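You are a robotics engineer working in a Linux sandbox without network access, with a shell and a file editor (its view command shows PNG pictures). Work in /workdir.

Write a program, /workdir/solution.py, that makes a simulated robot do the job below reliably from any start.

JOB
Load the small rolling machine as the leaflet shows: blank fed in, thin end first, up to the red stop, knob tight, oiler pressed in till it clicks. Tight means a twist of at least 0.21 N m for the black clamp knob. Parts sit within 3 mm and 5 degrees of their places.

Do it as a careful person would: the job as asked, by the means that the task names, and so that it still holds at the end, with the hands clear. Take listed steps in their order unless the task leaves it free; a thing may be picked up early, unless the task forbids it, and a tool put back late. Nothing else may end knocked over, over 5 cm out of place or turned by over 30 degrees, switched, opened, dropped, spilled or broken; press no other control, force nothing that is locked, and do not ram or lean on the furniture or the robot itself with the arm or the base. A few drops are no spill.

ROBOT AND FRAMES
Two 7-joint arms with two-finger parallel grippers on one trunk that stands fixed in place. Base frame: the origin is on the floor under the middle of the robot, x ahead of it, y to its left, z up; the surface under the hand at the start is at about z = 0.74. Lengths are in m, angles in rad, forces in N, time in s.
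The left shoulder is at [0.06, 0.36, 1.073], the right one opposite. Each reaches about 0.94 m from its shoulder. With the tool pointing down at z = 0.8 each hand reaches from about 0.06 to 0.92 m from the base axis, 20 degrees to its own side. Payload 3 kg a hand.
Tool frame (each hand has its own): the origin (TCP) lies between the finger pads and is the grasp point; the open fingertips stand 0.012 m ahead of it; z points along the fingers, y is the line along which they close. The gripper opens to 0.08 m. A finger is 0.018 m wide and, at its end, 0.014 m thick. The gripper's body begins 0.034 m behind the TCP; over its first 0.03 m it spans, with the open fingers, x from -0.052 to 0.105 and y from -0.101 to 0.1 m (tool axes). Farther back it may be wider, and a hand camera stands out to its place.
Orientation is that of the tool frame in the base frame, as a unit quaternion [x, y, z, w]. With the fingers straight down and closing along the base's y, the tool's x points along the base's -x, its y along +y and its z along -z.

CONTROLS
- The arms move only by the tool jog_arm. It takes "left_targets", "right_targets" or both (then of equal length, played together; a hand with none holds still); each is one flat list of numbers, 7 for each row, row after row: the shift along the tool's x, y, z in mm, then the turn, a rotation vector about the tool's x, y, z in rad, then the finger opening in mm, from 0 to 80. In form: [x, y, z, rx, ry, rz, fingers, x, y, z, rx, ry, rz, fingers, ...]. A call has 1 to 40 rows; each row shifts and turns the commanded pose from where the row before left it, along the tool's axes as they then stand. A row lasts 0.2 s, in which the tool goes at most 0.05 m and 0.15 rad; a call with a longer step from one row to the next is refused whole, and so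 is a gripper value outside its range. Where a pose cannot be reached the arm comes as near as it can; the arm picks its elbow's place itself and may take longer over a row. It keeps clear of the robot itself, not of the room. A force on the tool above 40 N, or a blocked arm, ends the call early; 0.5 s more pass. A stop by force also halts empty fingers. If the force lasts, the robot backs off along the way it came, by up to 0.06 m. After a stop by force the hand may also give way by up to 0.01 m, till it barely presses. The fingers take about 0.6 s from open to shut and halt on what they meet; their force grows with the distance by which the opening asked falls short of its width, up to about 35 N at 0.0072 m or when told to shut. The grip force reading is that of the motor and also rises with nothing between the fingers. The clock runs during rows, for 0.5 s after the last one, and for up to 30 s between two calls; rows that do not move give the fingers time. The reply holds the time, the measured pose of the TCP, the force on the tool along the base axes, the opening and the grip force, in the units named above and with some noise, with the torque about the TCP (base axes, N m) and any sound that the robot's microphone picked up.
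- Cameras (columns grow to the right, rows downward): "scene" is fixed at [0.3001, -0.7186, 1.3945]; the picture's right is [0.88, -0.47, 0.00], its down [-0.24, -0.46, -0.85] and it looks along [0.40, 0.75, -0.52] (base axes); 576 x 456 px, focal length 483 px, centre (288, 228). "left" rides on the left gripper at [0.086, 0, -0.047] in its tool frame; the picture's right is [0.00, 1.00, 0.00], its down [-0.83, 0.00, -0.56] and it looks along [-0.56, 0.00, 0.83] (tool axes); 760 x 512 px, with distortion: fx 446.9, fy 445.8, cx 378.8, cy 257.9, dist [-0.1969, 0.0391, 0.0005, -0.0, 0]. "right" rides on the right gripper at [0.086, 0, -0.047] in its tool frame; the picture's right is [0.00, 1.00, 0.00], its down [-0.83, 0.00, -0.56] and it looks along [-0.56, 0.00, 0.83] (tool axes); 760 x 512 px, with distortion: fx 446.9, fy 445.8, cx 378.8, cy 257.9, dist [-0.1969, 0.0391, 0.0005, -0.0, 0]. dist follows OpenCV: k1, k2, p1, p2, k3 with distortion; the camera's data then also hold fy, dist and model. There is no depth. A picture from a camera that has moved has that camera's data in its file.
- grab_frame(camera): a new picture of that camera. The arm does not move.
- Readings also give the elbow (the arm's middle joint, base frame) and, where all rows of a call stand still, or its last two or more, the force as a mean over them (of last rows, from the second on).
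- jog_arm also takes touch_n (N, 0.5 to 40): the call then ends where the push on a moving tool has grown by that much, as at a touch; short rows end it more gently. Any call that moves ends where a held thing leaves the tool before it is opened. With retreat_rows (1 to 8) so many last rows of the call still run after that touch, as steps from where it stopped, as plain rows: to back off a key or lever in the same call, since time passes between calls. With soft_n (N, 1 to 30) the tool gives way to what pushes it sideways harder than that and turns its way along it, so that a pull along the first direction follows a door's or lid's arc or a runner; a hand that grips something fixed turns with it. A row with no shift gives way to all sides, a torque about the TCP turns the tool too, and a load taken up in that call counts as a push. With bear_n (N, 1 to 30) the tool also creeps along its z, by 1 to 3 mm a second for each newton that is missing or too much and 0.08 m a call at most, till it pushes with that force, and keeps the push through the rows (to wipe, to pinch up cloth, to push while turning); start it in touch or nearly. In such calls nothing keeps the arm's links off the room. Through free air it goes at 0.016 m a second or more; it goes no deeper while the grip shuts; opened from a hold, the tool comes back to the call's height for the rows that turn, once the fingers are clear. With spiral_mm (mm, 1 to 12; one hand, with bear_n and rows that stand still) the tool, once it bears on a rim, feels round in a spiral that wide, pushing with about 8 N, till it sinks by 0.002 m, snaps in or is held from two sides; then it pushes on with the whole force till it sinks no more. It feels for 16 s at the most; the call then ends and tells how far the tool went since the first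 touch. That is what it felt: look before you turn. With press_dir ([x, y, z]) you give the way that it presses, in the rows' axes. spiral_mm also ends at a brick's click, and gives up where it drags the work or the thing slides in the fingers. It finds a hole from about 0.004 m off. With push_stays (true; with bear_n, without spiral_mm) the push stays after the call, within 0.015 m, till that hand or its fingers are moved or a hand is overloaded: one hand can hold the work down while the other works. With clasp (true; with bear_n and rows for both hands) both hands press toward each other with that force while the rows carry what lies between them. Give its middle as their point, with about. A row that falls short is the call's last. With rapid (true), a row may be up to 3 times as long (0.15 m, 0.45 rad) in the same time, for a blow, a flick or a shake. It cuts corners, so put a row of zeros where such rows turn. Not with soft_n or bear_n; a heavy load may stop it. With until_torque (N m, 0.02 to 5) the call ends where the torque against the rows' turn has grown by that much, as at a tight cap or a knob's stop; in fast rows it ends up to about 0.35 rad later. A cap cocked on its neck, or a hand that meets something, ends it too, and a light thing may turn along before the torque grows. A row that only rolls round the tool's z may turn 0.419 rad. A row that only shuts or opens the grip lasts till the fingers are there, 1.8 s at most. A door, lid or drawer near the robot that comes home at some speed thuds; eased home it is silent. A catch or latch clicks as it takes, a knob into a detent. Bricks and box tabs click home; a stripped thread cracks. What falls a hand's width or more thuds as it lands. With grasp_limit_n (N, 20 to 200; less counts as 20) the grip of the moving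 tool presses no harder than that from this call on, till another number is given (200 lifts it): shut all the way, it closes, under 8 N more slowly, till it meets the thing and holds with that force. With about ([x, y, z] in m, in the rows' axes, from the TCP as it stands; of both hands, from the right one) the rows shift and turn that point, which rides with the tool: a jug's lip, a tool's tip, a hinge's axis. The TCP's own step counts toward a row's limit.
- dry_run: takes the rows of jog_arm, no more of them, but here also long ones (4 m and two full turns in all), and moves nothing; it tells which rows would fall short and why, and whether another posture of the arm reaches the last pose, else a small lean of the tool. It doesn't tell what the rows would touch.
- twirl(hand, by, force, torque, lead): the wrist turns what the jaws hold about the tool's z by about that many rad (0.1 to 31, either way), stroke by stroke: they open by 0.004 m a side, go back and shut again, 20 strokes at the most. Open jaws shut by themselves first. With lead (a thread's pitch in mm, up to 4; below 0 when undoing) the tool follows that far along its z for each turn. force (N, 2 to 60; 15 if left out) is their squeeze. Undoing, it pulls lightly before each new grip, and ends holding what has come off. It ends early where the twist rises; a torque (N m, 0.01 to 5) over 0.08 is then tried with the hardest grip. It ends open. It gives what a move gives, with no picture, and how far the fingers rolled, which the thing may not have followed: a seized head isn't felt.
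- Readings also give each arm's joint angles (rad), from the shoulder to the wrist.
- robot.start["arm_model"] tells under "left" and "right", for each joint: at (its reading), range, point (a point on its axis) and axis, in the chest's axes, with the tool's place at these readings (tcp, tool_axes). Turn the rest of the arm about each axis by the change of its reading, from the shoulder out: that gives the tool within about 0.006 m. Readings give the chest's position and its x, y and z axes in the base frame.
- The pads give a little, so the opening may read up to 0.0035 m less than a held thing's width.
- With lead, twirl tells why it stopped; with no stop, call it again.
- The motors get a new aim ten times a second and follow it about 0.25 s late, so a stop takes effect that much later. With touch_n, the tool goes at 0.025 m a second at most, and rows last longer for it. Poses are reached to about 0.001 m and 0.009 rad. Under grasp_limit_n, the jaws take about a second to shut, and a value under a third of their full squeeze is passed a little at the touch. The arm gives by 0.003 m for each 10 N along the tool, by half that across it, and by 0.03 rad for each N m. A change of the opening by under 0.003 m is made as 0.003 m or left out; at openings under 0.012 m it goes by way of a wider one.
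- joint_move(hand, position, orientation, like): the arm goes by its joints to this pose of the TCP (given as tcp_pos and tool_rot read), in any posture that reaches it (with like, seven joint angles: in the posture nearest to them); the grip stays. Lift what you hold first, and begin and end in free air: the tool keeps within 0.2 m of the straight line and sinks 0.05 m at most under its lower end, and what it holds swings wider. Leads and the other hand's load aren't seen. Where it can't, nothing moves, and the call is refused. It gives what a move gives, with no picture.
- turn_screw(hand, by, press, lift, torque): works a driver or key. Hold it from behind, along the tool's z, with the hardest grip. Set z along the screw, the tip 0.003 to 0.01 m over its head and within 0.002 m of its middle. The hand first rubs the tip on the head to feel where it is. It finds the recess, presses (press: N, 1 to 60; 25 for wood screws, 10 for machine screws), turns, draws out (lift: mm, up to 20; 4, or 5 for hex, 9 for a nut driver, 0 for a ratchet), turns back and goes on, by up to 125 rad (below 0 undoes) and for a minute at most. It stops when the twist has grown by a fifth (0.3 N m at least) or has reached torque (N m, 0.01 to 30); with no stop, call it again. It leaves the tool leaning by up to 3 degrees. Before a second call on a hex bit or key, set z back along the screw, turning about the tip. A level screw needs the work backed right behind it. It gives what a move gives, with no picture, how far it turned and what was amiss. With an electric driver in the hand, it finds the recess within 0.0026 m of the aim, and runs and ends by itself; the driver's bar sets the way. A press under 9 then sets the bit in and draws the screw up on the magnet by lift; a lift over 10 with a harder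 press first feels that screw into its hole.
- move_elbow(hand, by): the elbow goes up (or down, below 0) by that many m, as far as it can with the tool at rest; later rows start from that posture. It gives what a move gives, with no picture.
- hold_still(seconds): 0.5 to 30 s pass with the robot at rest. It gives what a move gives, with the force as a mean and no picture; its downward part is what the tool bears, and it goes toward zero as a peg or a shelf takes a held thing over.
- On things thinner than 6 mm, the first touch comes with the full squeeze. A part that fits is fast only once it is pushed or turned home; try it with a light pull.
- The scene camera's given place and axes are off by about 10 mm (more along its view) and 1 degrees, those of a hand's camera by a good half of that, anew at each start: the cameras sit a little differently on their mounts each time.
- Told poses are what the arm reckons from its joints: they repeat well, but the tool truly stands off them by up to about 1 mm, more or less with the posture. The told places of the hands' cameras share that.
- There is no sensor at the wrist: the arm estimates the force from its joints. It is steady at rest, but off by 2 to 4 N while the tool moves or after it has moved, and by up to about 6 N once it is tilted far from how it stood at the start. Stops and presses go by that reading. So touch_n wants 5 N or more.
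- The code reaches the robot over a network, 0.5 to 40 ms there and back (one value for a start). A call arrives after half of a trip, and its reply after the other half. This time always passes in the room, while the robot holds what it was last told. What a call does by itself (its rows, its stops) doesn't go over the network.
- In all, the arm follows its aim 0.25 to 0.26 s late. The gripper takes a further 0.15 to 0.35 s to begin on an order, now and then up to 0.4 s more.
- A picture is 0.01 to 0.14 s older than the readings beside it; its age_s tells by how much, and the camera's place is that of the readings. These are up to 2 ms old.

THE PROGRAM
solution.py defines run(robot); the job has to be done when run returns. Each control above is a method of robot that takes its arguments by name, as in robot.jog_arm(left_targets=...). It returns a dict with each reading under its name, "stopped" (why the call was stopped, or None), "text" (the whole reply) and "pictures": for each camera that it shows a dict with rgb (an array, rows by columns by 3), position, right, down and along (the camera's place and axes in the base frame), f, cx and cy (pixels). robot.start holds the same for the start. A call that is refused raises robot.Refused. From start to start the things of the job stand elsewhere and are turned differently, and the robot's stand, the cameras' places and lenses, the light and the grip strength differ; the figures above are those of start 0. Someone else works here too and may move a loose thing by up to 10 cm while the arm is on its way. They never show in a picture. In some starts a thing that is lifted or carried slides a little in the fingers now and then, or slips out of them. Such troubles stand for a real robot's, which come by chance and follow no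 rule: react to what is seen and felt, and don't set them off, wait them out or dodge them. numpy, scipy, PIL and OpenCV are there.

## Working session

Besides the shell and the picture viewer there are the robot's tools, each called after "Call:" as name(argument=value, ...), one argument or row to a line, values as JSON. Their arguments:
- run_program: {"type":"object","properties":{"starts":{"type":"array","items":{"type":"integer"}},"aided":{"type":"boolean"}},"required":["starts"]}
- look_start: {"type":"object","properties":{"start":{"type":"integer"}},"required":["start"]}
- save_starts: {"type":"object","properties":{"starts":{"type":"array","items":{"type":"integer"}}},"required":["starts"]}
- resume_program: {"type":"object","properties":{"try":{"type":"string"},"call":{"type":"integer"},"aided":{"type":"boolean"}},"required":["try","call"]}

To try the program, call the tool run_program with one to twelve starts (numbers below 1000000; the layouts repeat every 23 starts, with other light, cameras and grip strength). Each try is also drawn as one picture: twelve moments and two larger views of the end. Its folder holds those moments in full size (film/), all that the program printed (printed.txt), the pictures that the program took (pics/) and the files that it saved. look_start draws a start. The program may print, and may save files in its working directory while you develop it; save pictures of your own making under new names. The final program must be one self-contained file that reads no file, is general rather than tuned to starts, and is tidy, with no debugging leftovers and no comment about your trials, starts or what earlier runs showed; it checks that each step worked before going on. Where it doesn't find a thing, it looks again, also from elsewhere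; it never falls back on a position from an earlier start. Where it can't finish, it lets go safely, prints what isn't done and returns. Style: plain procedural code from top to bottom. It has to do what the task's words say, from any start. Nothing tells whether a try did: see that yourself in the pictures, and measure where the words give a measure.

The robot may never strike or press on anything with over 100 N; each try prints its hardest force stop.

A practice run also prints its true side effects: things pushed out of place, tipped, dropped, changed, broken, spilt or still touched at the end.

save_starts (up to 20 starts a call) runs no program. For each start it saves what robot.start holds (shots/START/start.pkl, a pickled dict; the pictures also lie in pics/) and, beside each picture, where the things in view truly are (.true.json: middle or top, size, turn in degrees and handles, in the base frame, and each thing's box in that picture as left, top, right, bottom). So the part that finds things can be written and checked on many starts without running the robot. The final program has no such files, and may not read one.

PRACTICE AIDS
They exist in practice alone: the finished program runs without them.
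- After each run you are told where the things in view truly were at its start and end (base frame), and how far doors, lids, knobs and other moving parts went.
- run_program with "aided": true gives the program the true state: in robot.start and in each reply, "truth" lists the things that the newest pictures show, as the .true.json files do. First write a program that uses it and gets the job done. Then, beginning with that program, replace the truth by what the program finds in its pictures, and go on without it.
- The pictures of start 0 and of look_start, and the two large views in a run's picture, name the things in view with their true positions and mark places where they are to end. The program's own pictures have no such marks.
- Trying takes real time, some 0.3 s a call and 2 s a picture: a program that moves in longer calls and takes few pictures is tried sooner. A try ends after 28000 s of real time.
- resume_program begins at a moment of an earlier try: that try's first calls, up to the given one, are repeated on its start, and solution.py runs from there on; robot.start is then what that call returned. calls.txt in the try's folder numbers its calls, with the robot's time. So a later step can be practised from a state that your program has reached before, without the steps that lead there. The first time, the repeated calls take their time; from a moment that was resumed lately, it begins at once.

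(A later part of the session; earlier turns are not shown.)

```bash
cd /workdir && cat src/30_see.py src/40_room.py
```

```text
# ---------------------------------------------------------------- pictures

MOUNT = {"left": np.eye(4), "right": np.eye(4)}       # how each camera truly sits, against how it is told


def make_view(hand, picture, tool, opening):
    """A hand camera's picture with its place, the fingers that hide a part of it, and its colour slopes."""
    u, _, vt = np.linalg.svd(np.array([picture["right"], picture["down"], picture["along"]], float).T)
    rgb = cv2.GaussianBlur(picture["rgb"].astype(np.float32), (0, 0), 0.7)
    level = cv2.blur(cv2.dilate(rgb, np.ones((9, 9))) + cv2.erode(rgb, np.ones((9, 9))), (3, 3)) / 2 + 25
    gx, gy = (cv2.Sobel(rgb, cv2.CV_32F, *d, scale=1 / 8) / level for d in ((1, 0), (0, 1)))
    return {"hand": hand, "told": frame(np.array(picture["position"]) * 1000, u @ vt), "off": np.eye(4),
            "focal": np.array([picture["f"], picture.get("fy", picture["f"])]),
            "centre": np.array([picture["cx"], picture["cy"]]), "dist": np.array(picture["dist"], float),
            "tool": tool, "fingers": [(FINGER, tool @ turn(EZ, a) @ shift(0, opening / 2, 0)) for a in (0, 180)],
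            "rgb": rgb, "slopes": np.dstack([(gx * gx).mean(2), (gx * gy).mean(2), (gy * gy).mean(2)])}


def camera(view):
    return view["told"] @ MOUNT[view["hand"]] @ view["off"]


def project(view, points):
    """The pixels of these points, and which of them lie in the picture."""
    local = carry(inv(camera(view)), points)
    depth = np.maximum(local[..., 2], 1.0)
    x, y = (local[..., 0] / depth).clip(-1.5, 1.5), (local[..., 1] / depth).clip(-1.5, 1.5)
    k1, k2, p1, p2, k3 = view["dist"]
    r2 = x * x + y * y
    bulge = 1 + r2 * (k1 + r2 * (k2 + r2 * k3))
    pixels = np.stack([x * bulge + 2 * p1 * x * y + p2 * (r2 + 2 * x * x),
                       y * bulge + 2 * p2 * x * y + p1 * (r2 + 2 * y * y)], -1) * view["focal"] + view["centre"]
    inside = (local[..., 2] > 20) & (pixels > 4).all(-1) & (pixels < np.array(view["rgb"].shape[1::-1]) - 5).all(-1)
    return pixels, inside


def sample(image, pixels):
    flat = pixels.reshape(-1, 2).astype(np.float32)
    padded = np.resize(flat, (len(flat) // 1024 + 1, 1024, 2)) if len(flat) else np.zeros((1, 1, 2), np.float32)
    values = cv2.remap(image, padded, None, cv2.INTER_LINEAR, borderMode=cv2.BORDER_REPLICATE)
    return values.reshape(-1, *image.shape[2:])[:len(flat)].reshape(pixels.shape[:-1] + image.shape[2:])


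def seen_edges(model, pose, view, others):
    """The model's edge points that this view shows: their numbers, places, pixels and normals in the picture."""
    eye = camera(view)[:3, 3]
    to_eye = carry(inv(pose), eye) - model["at"]
    front1, front2 = (to_eye * model["n1"]).sum(1) > 0, (to_eye * model["n2"]).sum(1) > 0
    index = np.nonzero((front1 != front2) | (model["sharp"] & front1))[0]
    points = carry(pose, model["at"][index])
    pixels, keep = project(view, points)
    for other, other_pose in [(model, pose)] + view["fingers"] + others:
        keep[keep] = ~hidden_by(other, other_pose, points[keep], eye)
    index, points, pixels = index[keep], points[keep], pixels[keep]
    way = project(view, points + model["way"][index] @ pose[:3, :3].T)[0] - pixels
    normals = way[:, ::-1] * (1, -1) / (np.linalg.norm(way, axis=1, keepdims=True) + 1e-9)
    return index, points, pixels, normals


def edge_strength(view, pixels, normals):
    xx, xy, yy = np.moveaxis(sample(view["slopes"], pixels), -1, 0)
    nx, ny = normals[..., 0], normals[..., 1]
    across = np.maximum(xx * nx * nx + 2 * xy * nx * ny + yy * ny * ny, 0)
    return np.sqrt(across) - np.sqrt(np.maximum(xx + yy - across, 0))


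def best_slide(view, pixels, normals, slide):
    """The shift of a whole outline, up to slide pixels, that lays most of it on edges."""
    pixels, normals = pixels[::len(pixels) // 400 + 1], normals[::len(pixels) // 400 + 1]
    steps = np.arange(-slide, slide + 1.0)
    strength = edge_strength(view, pixels[:, None] + steps[:, None] * normals[:, None], normals[:, None])
    strength = ndimage.gaussian_filter1d(strength.clip(0, 0.08), 1.0, axis=1)
    shifts = np.stack(np.meshgrid(steps, steps), -1).reshape(-1, 2)
    shifts = shifts[np.linalg.norm(shifts, axis=1) <= slide]
    gain = strength[np.arange(len(pixels)), np.round(shifts @ normals.T).astype(int) + slide].sum(1)
    return shifts[(gain * (1 - 0.1 * np.linalg.norm(shifts, axis=1) / slide)).argmax()]


def match_edges(model, pose, view, others, reach, slide=0):
    """Looks across each edge point, up to reach pixels, for the edge in the picture.

    Gives the points, the pixels by which a shift of each would move it, its offset and a weight."""
    index, points, pixels, normals = seen_edges(model, pose, view, others)
    slid = best_slide(view, pixels, normals, slide) if slide and len(index) else np.zeros(2)
    steps = np.arange(-reach - 1.0, reach + 2)
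    strength = edge_strength(view, (pixels + slid)[:, None] + steps[:, None] * normals[:, None], normals[:, None])
    before, here, after = strength[:, :-2], strength[:, 1:-1], strength[:, 2:]
    merit = np.where((here > before) & (here >= after), np.sqrt(here.clip(0, 0.15)), 0)
    best = (merit * np.exp(-(steps[1:-1] / reach) ** 2)).argmax(1)
    pick = np.arange(len(best)), best
    bend = np.minimum(before[pick] - 2 * here[pick] + after[pick], -1e-9)
    offset = normals @ slid + steps[1:-1][best] + (0.5 * (before[pick] - after[pick]) / bend).clip(-0.5, 0.5)
    weight = np.where(merit[pick] > 0, ((here[pick] - 0.008) / 0.03).clip(0, 1), 0)
    slope = np.stack([((project(view, points + e)[0] - pixels) * normals).sum(1) for e in np.eye(3)], 1)
    return {"index": index, "points": points, "slope": slope, "offset": offset, "weight": weight}


def twist_rows(found, pose):
    """How the offsets change as the points shift along and turn about the axes of that pose."""
    axes = pose[:3, :3]
    return np.hstack([found["slope"] @ axes, np.cross(found["points"] - pose[:3, 3], found["slope"]) @ axes])


def robust_step(rows, offset, weight, stiffness, drift, scale):
    """The step that removes the offsets, held back by a spring to where the fit began; strays count little."""
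    step = np.zeros(rows.shape[1])
    for ease in (8, 3, 1.5, 1, 1):
        w = weight / (1 + ((offset - rows @ step) / (scale * ease)) ** 2) ** 2
        step = np.linalg.solve((rows.T * w) @ rows + np.diag(stiffness), rows.T @ (w * offset) - stiffness * drift)
    return step


def find_mount(hand, views):
    """Sets a camera's mount roughly, by where its pictures show the pads of the open fingers."""
    views = [v for v in views if v["hand"] == hand]
    MOUNT[hand] = np.eye(4)
    steady = cv2.GaussianBlur(np.median([v["slopes"] for v in views], axis=0), (0, 0), 2.5)
    view = {**views[0], "fingers": [], "slopes": steady}
    fingers = [(pad, pose) for pad, (_, pose) in zip(PADS, views[0]["fingers"])]
    points = np.vstack([carry(pose, pad["at"][::2]) for pad, pose in fingers])
    ways = np.vstack([pad["way"][::2] @ pose[:3, :3].T for pad, pose in fingers])
    shifts = np.mgrid[-21:21.1:1.4, -21:21.1:1.4, -32:32.1:2].reshape(3, -1).T
    points = points - (shifts @ view["told"][:3, :3].T)[:, None]
    pixels, inside = project(view, points)
    along = project(view, points + ways)[0] - pixels
    normals = along[..., ::-1] * (1, -1) / np.linalg.norm(along, axis=-1, keepdims=True)
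    gain = (edge_strength(view, pixels, normals).clip(0, 0.1) * inside).sum(1)
    MOUNT[hand] = shift(*shifts[gain.argmax()])


def calibrate(machine, views, others):
    """Fits the machine's pose, both cameras' mounts and each view's small error of pose together."""
    hands = list(MOUNT)
    spread = np.r_[50, 50, 3, 1e-4, 1e-4, 0.1, np.tile([10, 10, 15, 0.012, 0.012, 0.012], 2),
                   np.tile([0.6, 0.6, 0.6, 8e-4, 8e-4, 8e-4], len(views))]
    for reach, slide in ((3, 20), (3, 12), (3, 6), (3, 3), (3, 0), (2, 0), (2, 0)):
        rows, offset, weight = [], [], []
        for i, view in enumerate(views):
            bare = {**view, "fingers": [], "off": np.eye(4)}
            found = [match_edges(MACHINE, machine, view, others, reach, slide)]
            found += [match_edges(pad, pose, bare, [], reach, slide // 3) for pad, (_, pose) in zip(PADS, view["fingers"])]
            for edges in found:
                row = np.zeros((len(edges["offset"]), len(spread)))
                mount = 6 + 6 * hands.index(view["hand"])
                row[:, mount:mount + 6] = -twist_rows(edges, camera(view))
                if edges is found[0]:
                    row[:, :6], row[:, 18 + 6 * i:24 + 6 * i] = twist_rows(edges, machine), row[:, mount:mount + 6]
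                rows.append(row), offset.append(edges["offset"]), weight.append(edges["weight"])
        drift = np.concatenate([np.zeros(6)] + [np.r_[p[:3, 3], rotvec(p)]
                                                for p in [MOUNT[h] for h in hands] + [v["off"] for v in views]])
        step = robust_step(np.vstack(rows), np.concatenate(offset), 0.2 * np.concatenate(weight),
                           spread ** -2.0, drift, 0.5 + max(reach, slide / 2) / 3).reshape(-1, 6)
        machine = nudged(machine, step[0])
        for hand, change in zip(hands, step[1:3]):
            MOUNT[hand] = nudged(MOUNT[hand], change)
        for view, change in zip(views, step[3:]):
            view["off"] = nudged(view["off"], change)
    return machine


def refine(model, pose, views, others, spread, passes, axes=np.eye(3), pivot=None):
    """Fits a thing's pose to the pictures; spread tells how far it may be off along and about these axes."""
    origin = frame(carry(pose, model["middle"]) if pivot is None else pivot, axes)
    drift = np.zeros(6)
    for reach, slide in passes:
        found = [match_edges(model, pose, v, others, reach, slide) for v in views]
        step = robust_step(np.vstack([twist_rows(f, origin) for f in found]),
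                           np.concatenate([f["offset"] for f in found]),
                           0.3 * np.concatenate([f["weight"] for f in found]),
                           np.asarray(spread, float) ** -2, drift, 0.5 + reach / 3)
        moved = nudged(origin, step)
        pose, origin, drift = moved @ inv(origin) @ pose, frame(moved[:3, 3], axes), drift + step
    return pose


def edge_support(model, pose, views, others):
    """The share of the model's visible edges that the pictures bear out, and how many points were in view."""
    found = [match_edges(model, pose, v, others, 2) for v in views]
    good = np.concatenate([f["weight"] * np.exp(-(f["offset"] / 1.2) ** 2) for f in found])
    return good.sum() / max(len(good), 1), len(good)


# ---------------------------------------------------------------- colours

BENCH_TINT = {}                       # the bench's colour in each camera, against which all others are judged
CELL = 4.0
PLAN_X, PLAN_Y = np.arange(440, 1090, CELL), np.arange(-780, 660, CELL)
PLAN = np.stack(np.meshgrid(PLAN_X, PLAN_Y, indexing="ij"), -1)


def outline_mask(view, things, grow):
    """The pixels that these things cover."""
    mask = np.zeros(view["rgb"].shape[:2], np.uint8)
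    for model, pose in things:
        for part in model["solids"]:
            corners = carry(pose, part["corners"])
            if len(corners) <= 12:
                share = np.linspace(0, 1, 7)[:, None, None, None]
                corners = (corners * share + corners[:, None] * (1 - share)).reshape(-1, 3)
            corners = corners[carry(inv(camera(view)), corners)[:, 2] > 10]
            if len(corners) > 2:
                cv2.fillConvexPoly(mask, cv2.convexHull(project(view, corners)[0].round().astype(np.int32)), 1)
    return cv2.dilate(mask, np.ones((2 * grow + 1,) * 2, np.uint8)) > 0


def colours(view):
    """For each colour of the job, where the picture shows it."""
    if "colours" not in view:
        level = np.log(view["rgb"] + 6)
        tint = np.dstack([level[..., 0] - level[..., 1], level[..., 0] - level[..., 2]])
        free = ~outline_mask(view, view["fingers"], 12)
        if view["hand"] not in BENCH_TINT:
            lit = tint[free & (level[..., 1] > np.percentile(level[..., 1], 30)) & (tint[..., 0] > -0.1)]
            BENCH_TINT[view["hand"]] = np.median(lit[lit[:, 1] > np.percentile(lit[:, 1], 80)], axis=0)
        rg, rb = np.moveaxis(tint - BENCH_TINT[view["hand"]], -1, 0)
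        bench = (np.abs(rg) < 0.07) & (np.abs(rb) < 0.15)
        light = level[..., 1] - np.median(level[..., 1][bench] if bench.mean() > 0.02 else level[..., 1])
        red = rg > 0.62
        green = (rg < -0.35) & (rb - rg > -0.12)
        blue = (rb < -0.8) & (rb - rg < -0.33)
        plain = (rb < -0.17) & ~green & ~blue
        view["free"] = free
        view["colours"] = {"red": red, "green": green, "blue": blue, "bench": bench,
                           "gold": ((rb > 0.25) | (rg > 0.14)) & ~red,
                           "black": plain & (light < -0.55), "grey": plain & (light > -0.7)}
    return view["colours"]


def colour_votes(view, colour, points, blind=None):
    """For each point whether the picture shows that colour there, and whether it can tell."""
    shown = colours(view)[colour]
    pixels, counts = project(view, points)
    column, row = np.moveaxis(np.where(counts[..., None], pixels, 0).round().astype(int), -1, 0)
    counts &= view["free"][row, column] if blind is None else (view["free"] & ~blind)[row, column]
    return shown[row, column] & counts, counts


def plan_view(views, colour, heights, blinds=None):
    """Over the bench, the share of the pictures that show that colour at these heights."""
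    points = np.dstack([PLAN, np.broadcast_to(heights, PLAN.shape[:2])])
    votes = [colour_votes(v, colour, points, b) for v, b in zip(views, blinds or [None] * len(views))]
    return (np.sum([v[0] for v in votes], 0) / (np.sum([v[1] for v in votes], 0) + 0.3)).astype(np.float32)


def best_overlay(patches, yaws, z):
    """Where a pattern of rectangles, each on its plan view and with its weight, fits best: the score and the pose."""
    size = int(max(np.abs(box).max() for _, box, _ in patches) * 1.2 / CELL) + 2
    x, y = np.meshgrid(*[np.arange(-size, size + 1) * CELL] * 2, indexing="ij")
    best = -np.inf, None
    for yaw in yaws:
        c, s = np.cos(np.radians(yaw)), np.sin(np.radians(yaw))
        u, v = c * x + s * y, c * y - s * x
        score = 0
        for plan, (x0, x1, y0, y1), weight in patches:
            kernel = ((u >= x0) & (u <= x1) & (v >= y0) & (v <= y1)).astype(np.float32)
            score = score + cv2.filter2D(plan, -1, kernel * weight / kernel.sum(), borderType=cv2.BORDER_CONSTANT)
        if score.max() > best[0]:
            best = score.max(), shift(*PLAN[np.unravel_index(score.argmax(), score.shape)], z) @ turn(EZ, yaw)
    return best


def spot_machine(views, bench_z):
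    """The machine by its pattern: a bright rail with dark pockets, the dark lid and the black rack beside it."""
    grey, black = (plan_view(views, c, bench_z + RAIL_Z) for c in ("grey", "black"))
    low_bench, low_black = (plan_view(views, c, bench_z + 2) for c in ("bench", "black"))
    lid = plan_view(views, "black", bench_z + 123)
    return best_overlay([(grey, (-30, 44, -180, -120), 0.2), (grey, (-92, -60, -20, 10), 0.1),
                         *[(black, (-18, 18, y - 10, y + 10), 0.1) for y in (*REST_YS, STUD[1])],
                         (lid, (-88, 88, 120, 205), 0.15), (low_black, (-120, -80, -365, -75), 0.1),
                         (low_black, (-178, -132, 20, 125), 0.1), (low_bench, (-30, 44, -335, -315), 0.05)],
                        range(-12, 13, 3), bench_z)



# ---------------------------------------------------------------- what is known of the room

SCENE = {"bench": 740.0, "top": None, "machine": None, "leaflet": None}
PARTS = {}                            # the pose of each loose part, by its name
LAST_SEEN = {}                        # for a part that has gone missing, where it last was
DONE = []                             # the parts that are fitted
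HELD = {}                             # for a hand that holds a part: its name and its pose in the tool's frame
MAP_CORNER, MAP_SIZE = np.array([400.0, -800.0]), (800, 1500)
GAPS = np.array([1, 2, 3, 5, 8, 12, 20])
TRAVEL_Z = 140.0                      # what travels stays this high, above any loose part


def kind(name):
    return name.split()[-1]


def model_of(name):
    return MODELS[kind(name)]


def loose_parts():
    return [name for name in PARTS if name not in DONE]


def surroundings(*left_out):
    """The things that may hide something or stand in the way, each as its model and its pose."""
    fixed = [(m, SCENE[key]) for m, key in ((MACHINE, "machine"), (LEAFLET, "leaflet")) if SCENE[key] is not None]
    return fixed + [(model_of(name), pose) for name, pose in PARTS.items() if name not in left_out]


def height_map(things):
    """For each mm of the bench, how high these things stand on it."""
    heights = np.zeros(MAP_SIZE, np.float32)
    for model, pose in things:
        for part in model["solids"]:
            corners = carry(pose, part["corners"]) - (*MAP_CORNER, SCENE["bench"])
            low = np.floor(corners[:, :2].min(0)).astype(int).clip(0, MAP_SIZE)
            high = (np.ceil(corners[:, :2].max(0)).astype(int) + 1).clip(0, MAP_SIZE)
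            x, y = np.ogrid[low[0]:high[0], low[1]:high[1]]
            top = np.full(high - low, np.inf)
            for a, b, c, d in ConvexHull(corners).equations:
                if c > 1e-3:
                    top = np.minimum(top, (0.3 * np.hypot(a, b) - d - a * x - b * y) / c)
            for a, b, d in ConvexHull(corners[:, :2]).equations:
                top[a * x + b * y + d > 0.3] = 0
            patch = heights[low[0]:high[0], low[1]:high[1]]
            patch[:] = np.maximum(patch, top)
    return heights


def widened(heights, gap):
    return cv2.dilate(heights, cv2.getStructuringElement(cv2.MORPH_ELLIPSE, (2 * gap + 1,) * 2))


def obstacle_map(things):
    """The height map, widened by each of the gaps."""
    layers = [height_map(things)]
    for step in np.diff(np.r_[0, GAPS]):
        layers.append(widened(layers[-1], int(step)))
    return np.dstack(layers[1:])


def height_at(heights, points):
    cell = np.round(points[..., :2] - MAP_CORNER).astype(int).clip(0, np.array(MAP_SIZE) - 1)
    return heights[cell[..., 0], cell[..., 1]] + SCENE["bench"]


def carry_all(poses, points):
    return points @ poses[:, :3, :3].transpose(0, 2, 1) + poses[:, None, :3, 3]


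def gap_of(obstacles, points, headroom):
    """For each set of points, the widest of the gaps that they keep; headroom is the share of it kept from above."""
    spare = (points[..., 2:] - height_at(obstacles, points)).min(-2)
    return np.where(spare >= np.maximum(GAPS * headroom, 0.8), GAPS, 0).max(-1)


# ---------------------------------------------------------------- what the arms can reach

SHOULDER = {}
ROLL_MIDDLE, ROLL_SWING = {"left": 45.0, "right": -45.0}, 164.0
UPPER_ARM, FOREARM, WRIST_OFFSET, WRIST_BACK = 326.6, 392.8, 88.0, 207.0
DOWN = np.diag([-1.0, 1.0, -1.0, 1.0])
HAND_SKIN, FINGER_SKIN = skin(HAND["solids"], 9.0), skin(FINGER["solids"], 4.0)
HAND_SKIN = HAND_SKIN[depth_in(HAND, HAND_SKIN) < 1]
WRIST_SKIN = np.vstack([ring(-EZ * 66 * np.cos(a), EZ, 66 * np.sin(a), n) for a, n in ((0, 1), (0.5, 8), (1, 14), (1.5, 18))])


def posture(hand, tools):
    """For each tool pose: the reach to spare, the wrist's roll and its bend to spare, and its two joints."""
    z = tools[:, :3, 2]
    back = tools[:, :3, 3] - WRIST_BACK * z
    along = ((back - SHOULDER[hand]) * z).sum(1)
    across = back - SHOULDER[hand] - along[:, None] * z
    radius = np.linalg.norm(across, axis=1)
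    out = across / radius[:, None]
    stretch = np.hypot(along, radius - WRIST_OFFSET)
    roll = np.degrees(np.arctan2((out * tools[:, :3, 1]).sum(1), -(out * tools[:, :3, 0]).sum(1)))
    corner = np.arccos(((FOREARM ** 2 + stretch ** 2 - UPPER_ARM ** 2) / (2 * FOREARM * stretch)).clip(-1, 1))
    return {"reach": np.minimum(UPPER_ARM + FOREARM - stretch, stretch - 220),
            "roll": (roll - ROLL_MIDDLE[hand] + 180) % 360 - 180,
            "bend": np.degrees(np.arctan2(radius - WRIST_OFFSET, along) - corner) + 21,
            "joints": np.stack([back, back - WRIST_OFFSET * out], 1)}


def strain(hand, tools):
    """A cost for each tool pose that grows toward the arm's limits and is endless beyond them."""
    arm = posture(hand, tools)
    spare = np.array([arm["reach"] - 4, ROLL_SWING - 14 - np.abs(arm["roll"]), arm["bend"] - 4])
    cost = (3 * np.exp(-spare.clip(0) / np.array([[14], [14], [8]]))).sum(0)
    return np.where((spare > 0).all(0), cost, np.inf)


def finger_points(opening):
    one = FINGER_SKIN + EY * opening / 2
    return np.vstack([one, one * (1, -1, 1)])


def body_points(hand, tools):
    wrist = posture(hand, tools)["joints"][:, :, None] + WRIST_SKIN
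    return np.concatenate([carry_all(tools, HAND_SKIN), wrist.reshape(len(tools), -1, 3)], 1)


def lean_and_yaw(tool):
    """A tool's turn, split into a turn about the vertical and then a lean."""
    level = upright(tool, EZ, -EZ)[:3, :3]
    return rotvec(tool[:3, :3] @ level.T), np.arctan2(-level[0, 1], level[1, 1])


def sweep(hand, start, end):
    """Poses along the straight way between two; the hand turns the way round that its wrist allows."""
    (lean0, yaw0), (lean1, yaw1) = lean_and_yaw(start), lean_and_yaw(end)
    ways = []
    for swing in (yaw1 - yaw0 + np.pi) % (2 * np.pi) - np.pi + np.array([0, -2 * np.pi, 2 * np.pi]):
        count = int(max(np.linalg.norm(end[:3, 3] - start[:3, 3]) / 42, np.hypot(swing, np.linalg.norm(lean1 - lean0)) / 0.13)) + 1
        ways.append(np.array([frame(start[:3, 3] * (1 - s) + end[:3, 3] * s,
                                    rot(lean0 * (1 - s) + lean1 * s) @ rot(EZ * (yaw0 + swing * s)) @ DOWN[:3, :3])
                              for s in np.linspace(0, 1, count + 1)]))
        if np.abs(np.diff(posture(hand, ways[-1])["roll"])).max() < 180:
            return ways[-1]
    return ways[0]


def line(start, end, stride=42.0, swing=0.13):
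    """Poses in even steps from one pose to another, without the first."""
    way, spin = end[:3, 3] - start[:3, 3], rotvec(end[:3, :3] @ start[:3, :3].T)
    count = int(max(np.linalg.norm(way) / stride, np.linalg.norm(spin) / swing)) + 1
    return [frame(start[:3, 3] + way * s, rot(spin * s) @ start[:3, :3]) for s in np.arange(1, count + 1) / count]
```

```bash
cd /workdir && cat src/50_move.py src/60_find.py
```

```text
# ---------------------------------------------------------------- moving and looking

LINK = {}                             # the robot and its newest readings
JAWS = {"left": 80.0, "right": 80.0}  # the opening last asked of each hand
AIM = {}                              # the pose last asked of each hand
OTHER = {"left": "right", "right": "left"}


class Trouble(Exception):
    """A step did not go as it should."""


def order(control, **arguments):
    try:
        LINK["reply"] = getattr(LINK["robot"], control)(**arguments)
    except LINK["robot"].Refused as refusal:
        raise Trouble(f"{control} was refused: {refusal}")
    return LINK["reply"]


def reading(hand, name):
    return np.array(LINK["reply"][f"{hand}_{name}"], float)


def tool_pose(hand):
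    return frame(reading(hand, "tcp_pos") * 1000, Rotation.from_quat(reading(hand, "tool_rot")).as_matrix())


def width(hand):
    return float(reading(hand, "grip_width")) * 1000


def follow(hand, poses, still=0, **options):
    """Leads the tool through the poses, and tells why it was stopped, if it was."""
    path = [AIM[hand]] + list(poses)
    steps = [inv(a) @ b for a, b in zip(path, poses)] + [np.eye(4)] * still
    rows = np.array([[*step[:3, 3], *rotvec(step), JAWS[hand]] for step in steps])
    AIM[hand] = path[-1]
    for first in range(0, len(rows), 40):
        reply = order("jog_arm", **{f"{hand}_targets": rows[first:first + 40].ravel().tolist()}, **options)
        if "row's line" in reply["text"]:
            on_line = [pose for a, b in zip(path, poses) for pose in [a] + line(a, b, 0.1, 0.002)]
            AIM[hand] = min(on_line, key=lambda pose, now=tool_pose(hand): np.hypot(*miss(pose, now)))
        elif reply["stopped"] or "out of reach" in reply["text"]:
            AIM[hand] = tool_pose(hand)
        else:
            continue
        break
    if hand in HELD and (width(hand) < 4 or "left the tool" in reply["text"]):
        name = HELD.pop(hand)[0]
        LAST_SEEN[name] = tool_pose(hand)[:3, 3]
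        raise Trouble(f"the {name} has slipped out of the fingers")
    return reply["stopped"]


def set_jaws(hand, opening):
    JAWS[hand] = float(np.clip(opening, 0, 80))
    follow(hand, [], still=2)


def miss(a, b):
    """How far two poses lie apart, in mm and in degrees."""
    return np.linalg.norm(a[:3, 3] - b[:3, 3]), np.degrees(np.linalg.norm(rotvec(inv(a) @ b)))


def move(hand, poses, still=0):
    """A move through free air, which has to arrive."""
    stopped = follow(hand, poses, still)
    distance, angle = miss(tool_pose(hand), poses[-1])
    if stopped or distance > 12 or angle > 5:
        raise Trouble(f"the {hand} hand did not arrive ({stopped or 'out of reach'})")
    now, aim = tool_pose(hand), AIM[hand]     # the arm rounds its aim; a larger gap is an error in the note of it
    gap, twist = now[:3, 3] - aim[:3, 3], rotvec(now @ inv(aim))
    AIM[hand] = frame(now[:3, 3] - gap.clip(-0.6, 0.6), rot(-twist.clip(-0.006, 0.006)) @ now[:3, :3])


def load_points(hand):
    """Points on the fingers and on what they hold, in the tool's frame."""
    points = finger_points(max(width(hand), JAWS[hand]))
    if hand in HELD:
        name, in_hand = HELD[hand]
        points = np.vstack([points, carry(in_hand, skin(model_of(name)["solids"], 8.0))])
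    return points


def route(hand, start, end):
    """The way from one pose to another: straight up, across above everything, and straight down."""
    across = sweep(hand, start, end)
    points = np.concatenate([body_points(hand, across), carry_all(across, load_points(hand))], 1)
    floor = height_at(obstacle_map(surroundings())[..., -1], points) + 15
    lift = (np.maximum(floor, SCENE["bench"] + TRAVEL_Z) - points[..., 2]).max(1)
    across[:, 2, 3] = np.maximum(across[:, 2, 3], (across[:, 2, 3] + lift).max())
    across = sweep(hand, across[0], across[-1])
    return line(start, across[0]) + list(across[1:]) + line(across[-1], end)


def parking(hand):
    return shift(SHOULDER[hand][0] + 330, SHOULDER[hand][1] * 1.3, SCENE["bench"] + 330) @ DOWN


def park(hand):
    if miss(tool_pose(hand), parking(hand))[0] > 30:
        move(hand, route(hand, AIM[hand], parking(hand)))


def travel(hand, target):
    park(OTHER[hand])
    move(hand, route(hand, AIM[hand], target), still=1)


def snap(hand):
    picture = LINK["robot"].grab_frame(camera=hand)["pictures"][hand]
    return make_view(hand, picture, tool_pose(hand), width(hand))


CAMERA_IN_TOOL = shift(86, 0, -47) @ turn(EY, -34.2) @ turn(EZ, 90)


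def viewpoints(target, azimuths, elevations, distance):
    """Tool poses whose camera looks at the target along each of these azimuths, down by each of these elevations."""
    return np.array([frame(target) @ turn(EZ, a) @ turn(EY, 90 + e) @ turn(EZ, 90) @ shift(0, 0, -distance)
                     @ inv(CAMERA_IN_TOOL) for a, e in zip(azimuths, elevations)])


def look_at(hand, target, azimuth, elevation, distance):
    """A picture of the target, from as near to the wished side as the arm gets."""
    sideways, up = (g.ravel() for g in np.meshgrid(np.arange(-90, 91, 10), np.arange(-30, 21, 5)))
    tools = viewpoints(target, azimuth + sideways, elevation + up, distance)
    cost = strain(hand, tools) + (sideways / 25) ** 2 + (up / 10) ** 2
    points = np.concatenate([body_points(hand, tools), carry_all(tools, load_points(hand))], 1)
    floor = np.maximum(height_at(obstacle_map(surroundings())[..., -1], points) + 15, SCENE["bench"] + TRAVEL_Z)
    cost[(points[..., 2] < floor).any(1)] = np.inf
    if np.isinf(cost.min()):
        return []
    JAWS[hand] = 80.0
    travel(hand, tools[cost.argmin()])
    return [snap(hand)]


# For each hand: the point of the machine's frame to look at, the azimuth, the elevation and the distance.
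SURVEY = {"right": [((-60, -330, 0), -60, 62, 400), ((-80, -320, 0), 0, 66, 400), ((-40, -220, 0), 75, 55, 390),
                    ((-10, -140, 20), 35, 78, 330), ((0, -100, 40), 5, 42, 300)],
          "left": [((-60, 180, 0), 55, 62, 400), ((-90, 170, 0), 0, 66, 400), ((-60, 110, 0), -75, 58, 400),
                   ((-20, -30, 20), -35, 78, 330), ((0, -60, 40), -5, 42, 300)]}


def survey():
    views = []
    for hand, looks in SURVEY.items():
        for point, *side in looks:
            views += look_at(hand, carry(SCENE["machine"], point), *side)
    return views


def connect(robot):
    """Takes in the robot's stand; gives the pictures of the start."""
    LINK.update(robot=robot, reply=robot.start)
    chest = frame(np.array(robot.start["chest position"]) * 1000, np.array(robot.start["chest axes"], float).T)
    for hand in JAWS:
        AIM[hand] = tool_pose(hand)
        SHOULDER[hand] = carry(chest, np.array(robot.start["arm_model"][hand]["point"][1]) * 1000)
    return [make_view(hand, robot.start["pictures"][hand], tool_pose(hand), width(hand)) for hand in JAWS]


def sound():
    return LINK["reply"].get("sound")

# ---------------------------------------------------------------- finding the parts

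VOXEL = 3.0
ROUGH = [(3, 8), (3, 4), (3, 0), (2, 0)]
PAINTED = {k: skin([MODELS[k]["solids"][i] for i in solids], 7.0) for k, (_, solids) in PAINT.items()}
BODY_MIDDLE = {"pusher": (0, 0, 34), "oiler": (0, 0, 29.5)}
SKINS = {k: skin(model["solids"], 5.0) for k, model in MODELS.items()}


def stance(part_kind, axis, degrees):
    """The part as it lies on a level top, with its middle over the origin."""
    pose = turn(axis, degrees)
    middle = carry(pose, MODELS[part_kind]["middle"])
    return shift(-middle[0], -middle[1], -carry(pose, MODELS[part_kind]["corners"])[:, 2].min()) @ pose


def middle_of(name, pose=None):
    return carry(PARTS[name] if pose is None else pose, model_of(name)["middle"])


def blind_spots(view, colour):
    """The pixels in which the machine or the leaflet may pass for a part of that colour."""
    if "fixed" not in view:
        view["fixed"] = outline_mask(view, surroundings(*PARTS), 2)
    return view["fixed"] & (colour in ("black", "grey"))


def colour_share(views, colour, points, blinds):
    votes = [colour_votes(view, colour, points, blind) for view, blind in zip(views, blinds)]
    return np.sum([v[0] for v in votes], 0) / (np.sum([v[1] for v in votes], 0) + 0.3)


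def colour_match(part_kind, pose, views):
    """How much of the part's outline its colour fills, less what spills over it: 0 to 1."""
    colour, painted = PAINT[part_kind]
    solids = [MODELS[part_kind]["solids"][i] for i in painted]
    filled, total = 0, 1
    for view in views:
        outlines = [project(view, carry(pose, part["corners"]))[0].round().astype(np.int32) for part in solids]
        low = (np.vstack(outlines).min(0) - 14).clip(0)
        crop = np.s_[low[1]:max(np.vstack(outlines)[:, 1].max() + 14, 0), low[0]:max(np.vstack(outlines)[:, 0].max() + 14, 0)]
        shown, free = colours(view)[colour][crop], view["free"][crop]
        if shown.size:
            inside = np.zeros(shown.shape, np.uint8)
            for outline in outlines:
                cv2.fillConvexPoly(inside, cv2.convexHull(outline - low.astype(np.int32)), 1)
            around = (widened(inside, 12) > widened(inside, 2)) & ~blind_spots(view, colour)[crop]
            filled += (shown & free & (inside > 0)).sum()
            total += (free & (inside > 0)).sum() + (shown & free & around).sum()
    return filled / total


def judge(part_kind, pose, views, others):
    """A fit with its merit (0 to 1) and its weight of evidence, by the part's edges and its colour."""
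    support, count = edge_support(MODELS[part_kind], pose, views, others)
    match = colour_match(part_kind, pose, views)
    usual = abs(angle_between(pose[:3, 2], EZ) - STANCES[part_kind][0][1]) < 20
    return {"pose": pose, "merit": support * min(1.0, match / 0.5) * min(1.0, count / 40),
            "evidence": (support - 0.2) * count * match * (1.0 if usual else 0.85)}


def fit_lying(part_kind, pose, views, others, leaning=False):
    """Fits a part that lies still. Unless it may lean, its height and tilt are kept."""
    tilt = (6.0 if leaning else 0.05) / MODELS[part_kind]["radius"]
    spread = [6, 6, 4 if leaning else 0.4, tilt, tilt, 0.2]
    return judge(part_kind, refine(MODELS[part_kind], pose, views, others, spread, ROUGH), views, others)


def best_fit(part_kind, guesses, views, others):
    """The best of the fits from these guesses; a leaning one counts only where it is clearly better."""
    views = [v for v in views if project(v, carry(guesses[0], MODELS[part_kind]["corners"]))[1].any()]
    if not views:
        return {"pose": guesses[0], "merit": 0.0, "evidence": 0.0}
    level = max((fit_lying(part_kind, guess, views, others) for guess in guesses), key=lambda fit: fit["evidence"])
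    leaning = fit_lying(part_kind, level["pose"], views, others, True)
    better = leaning["merit"] > level["merit"] + (0.06 if len(views) > 1 else 0.15)
    differs = max(angle_between(leaning["pose"][2, :3], level["pose"][2, :3]), abs(leaning["pose"][2, 3] - level["pose"][2, 3])) > 3
    return leaning if better and differs else level


def look_alikes(part_kind, pose):
    """The pose, and those that are easily taken for it: turned about the vertical, or end for end."""
    centre = frame(carry(pose, BODY_MIDDLE.get(part_kind, MODELS[part_kind]["middle"])))
    angles = (0, 30, 60) if part_kind == "stop" else (0, 20, 40) if part_kind == "knob" else (0, 180)
    return [centre @ turn(EZ, angle) @ inv(centre) @ pose for angle in angles]


def guesses_at(part_kind, spot, views, blinds, ground):
    """The poses near this spot that lay most of the part within its colour, for each way it can lie."""
    half = int((MODELS[part_kind]["radius"] + 24) / VOXEL)
    corner = np.array([*(spot - half * VOXEL), SCENE["bench"]])
    size = np.array([2 * half + 1, 2 * half + 1, int((2 * MODELS[part_kind]["radius"] + 30) / VOXEL)]).clip(max=(99, 99, 54))
    share = colour_share(views, PAINT[part_kind][0], np.moveaxis(np.indices(size), 0, -1) * VOXEL + corner, blinds)
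    share = ndimage.gaussian_filter(share, 0.7)
    span = 45 if part_kind == "stop" else 18
    offsets = np.mgrid[-span:span + 1:3, -span:span + 1:3, :1].reshape(3, -1).T + (*spot, SCENE["bench"])
    guesses = []
    for number, lie in enumerate(STANCES[part_kind]):
        period = 360 // SECTORS[part_kind] if lie[1] % 180 == 0 else 360
        tries = []
        for yaw in range(0, period, 4 if part_kind == "guard" else 10):
            pose = turn(EZ, yaw) @ stance(part_kind, *lie)
            lowest = carry(pose, SKINS[part_kind])
            lowest = lowest[lowest[:, 2] < 12][::3] + offsets[:, None]
            places = offsets + np.outer((height_at(ground, lowest) - lowest[..., 2]).max(1).clip(0), EZ)
            cells = np.round((carry(pose, PAINTED[part_kind][::2]) + places[:, None] - corner) / VOXEL).astype(int).clip(0, size - 1)
            gain = share[cells[..., 0], cells[..., 1], cells[..., 2]].mean(1)
            tries.append((gain.max(), shift(*places[gain.argmax()]) @ pose))
        gains = np.array([t[0] for t in tries])
        peaks = [t for t, top in zip(tries, ndimage.maximum_filter1d(gains, 5, mode="wrap")) if t[0] >= top]
        guesses += sorted(peaks, key=lambda t: -t[0])[:2] + ([] if number or part_kind == "guard" else tries[::2])
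    best = max(gain for gain, _ in guesses)
    return [pose for gain, pose in guesses if gain > max(0.75 * best, 0.15)]


def blank_guesses(views):
    """The blank shows as a long bright strip with nothing bright beside it, at whatever height it lies."""
    found = []
    for z in (7, 26, RAIL_Z + 7, AXIS_Z):
        grey = plan_view(views, "grey", SCENE["bench"] + z)
        strip = [(grey, (-150, 150, -4, 4), 1.0), (grey, (-150, 150, 12, 20), -0.6), (grey, (-150, 150, -20, -12), -0.6)]
        pose = best_overlay(strip, range(0, 180, 4), SCENE["bench"] + z)[1]
        yaw = np.degrees(np.arctan2(pose[1, 0], pose[0, 0]))
        found.append(best_overlay(strip, yaw + np.arange(-3, 4), SCENE["bench"] + z))
    return [pose @ turn(EZ, flip) @ turn(EZ, 90) @ turn(EX, 90) @ shift(0, 0, along)
            for _, pose in sorted(found, key=lambda f: -f[0])[:3] for flip in (0, 180) for along in (-10, 0, 10)]


def search(part_kind, views, others, near=None):
    """Where the pictures show a part of this kind: a list of fits, the best first."""
    colour = PAINT[part_kind][0]
    if part_kind == "blank":
        groups = [blank_guesses(views)]
    else:
        blinds = [blind_spots(view, colour) for view in views]
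        ground = cv2.erode(height_map(surroundings(*PARTS)), np.ones((7, 7)))
        heights = (118, 28) if part_kind == "guard" else (14, 38) if part_kind in ("rest", "pusher", "stop") else (15,)
        floor = height_at(ground, PLAN).clip(max=SCENE["bench"] + (0 if part_kind == "guard" else PLATE_Z))
        plan = ndimage.gaussian_filter(np.max([plan_view(views, colour, floor + z, blinds) for z in heights], 0), 2.0)
        if near is not None:
            plan[np.linalg.norm(PLAN - near[:2], axis=-1) > 160] = 0
        peaks = np.nonzero((plan >= ndimage.maximum_filter(plan, 11)) & (plan > max(0.2, 0.45 * plan.max())))
        spots = PLAN[peaks][np.argsort(-plan[peaks])][:6]
        groups = [guesses_at(part_kind, spot, views, blinds, ground) for spot in spots]
    found = [best_fit(part_kind, guesses, views, others) for guesses in groups if guesses]
    found = [best_fit(part_kind, look_alikes(part_kind, fit["pose"]), views, others) for fit in found if fit["merit"] > 0.1]
    for model, pose in others:
        found = [f for f in found if (depth_in(model, carry(inv(pose) @ f["pose"], PAINTED[part_kind])) > -2).mean() < 0.3]
    return sorted(found, key=lambda fit: -fit["evidence"])


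def find_leaflet(views):
    """The leaflet by the edge where the bench's colour gives way to paper, then by its outline."""
    others = [(MACHINE, SCENE["machine"])]
    blinds = [outline_mask(view, others, 2) for view in views]
    bench = plan_view(views, "bench", SCENE["bench"], blinds)
    paper = plan_view(views, "grey", SCENE["bench"], blinds)
    paper[(PLAN[..., 0] < SCENE["machine"][0, 3] + 40)] = 0
    _, pose = best_overlay([(bench, (-24, -4, -210, 210), 1.0), (bench, (4, 60, -210, 210), -1.0), (paper, (4, 60, -210, 210), 0.5),
                            (bench, (0, 40, 215, 245), 0.3), (bench, (0, 40, -245, -215), 0.3)], range(-30, 31, 3), SCENE["bench"])
    return refine(LEAFLET, pose, views, others, [10, 20, 0.1, 1e-3, 1e-3, 0.05], [(3, 20), (3, 10), (3, 4), (2, 0)])


def find_top(views):
    """Where the bench's top is, short of its edges."""
    patches, count = ndimage.label(ndimage.binary_opening(plan_view(views, "bench", SCENE["bench"]) > 0.45, iterations=2))
    sizes = np.bincount(patches.ravel())[1:]
    cells = np.argwhere(np.isin(patches, 1 + np.nonzero(sizes > 0.2 * sizes.max())[0]))
    top = cv2.fillConvexPoly(np.zeros(PLAN.shape[:2], np.uint8), cv2.convexHull(cells[:, ::-1].astype(np.int32)), 1)
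    return ndimage.binary_erosion(top, iterations=4)
```

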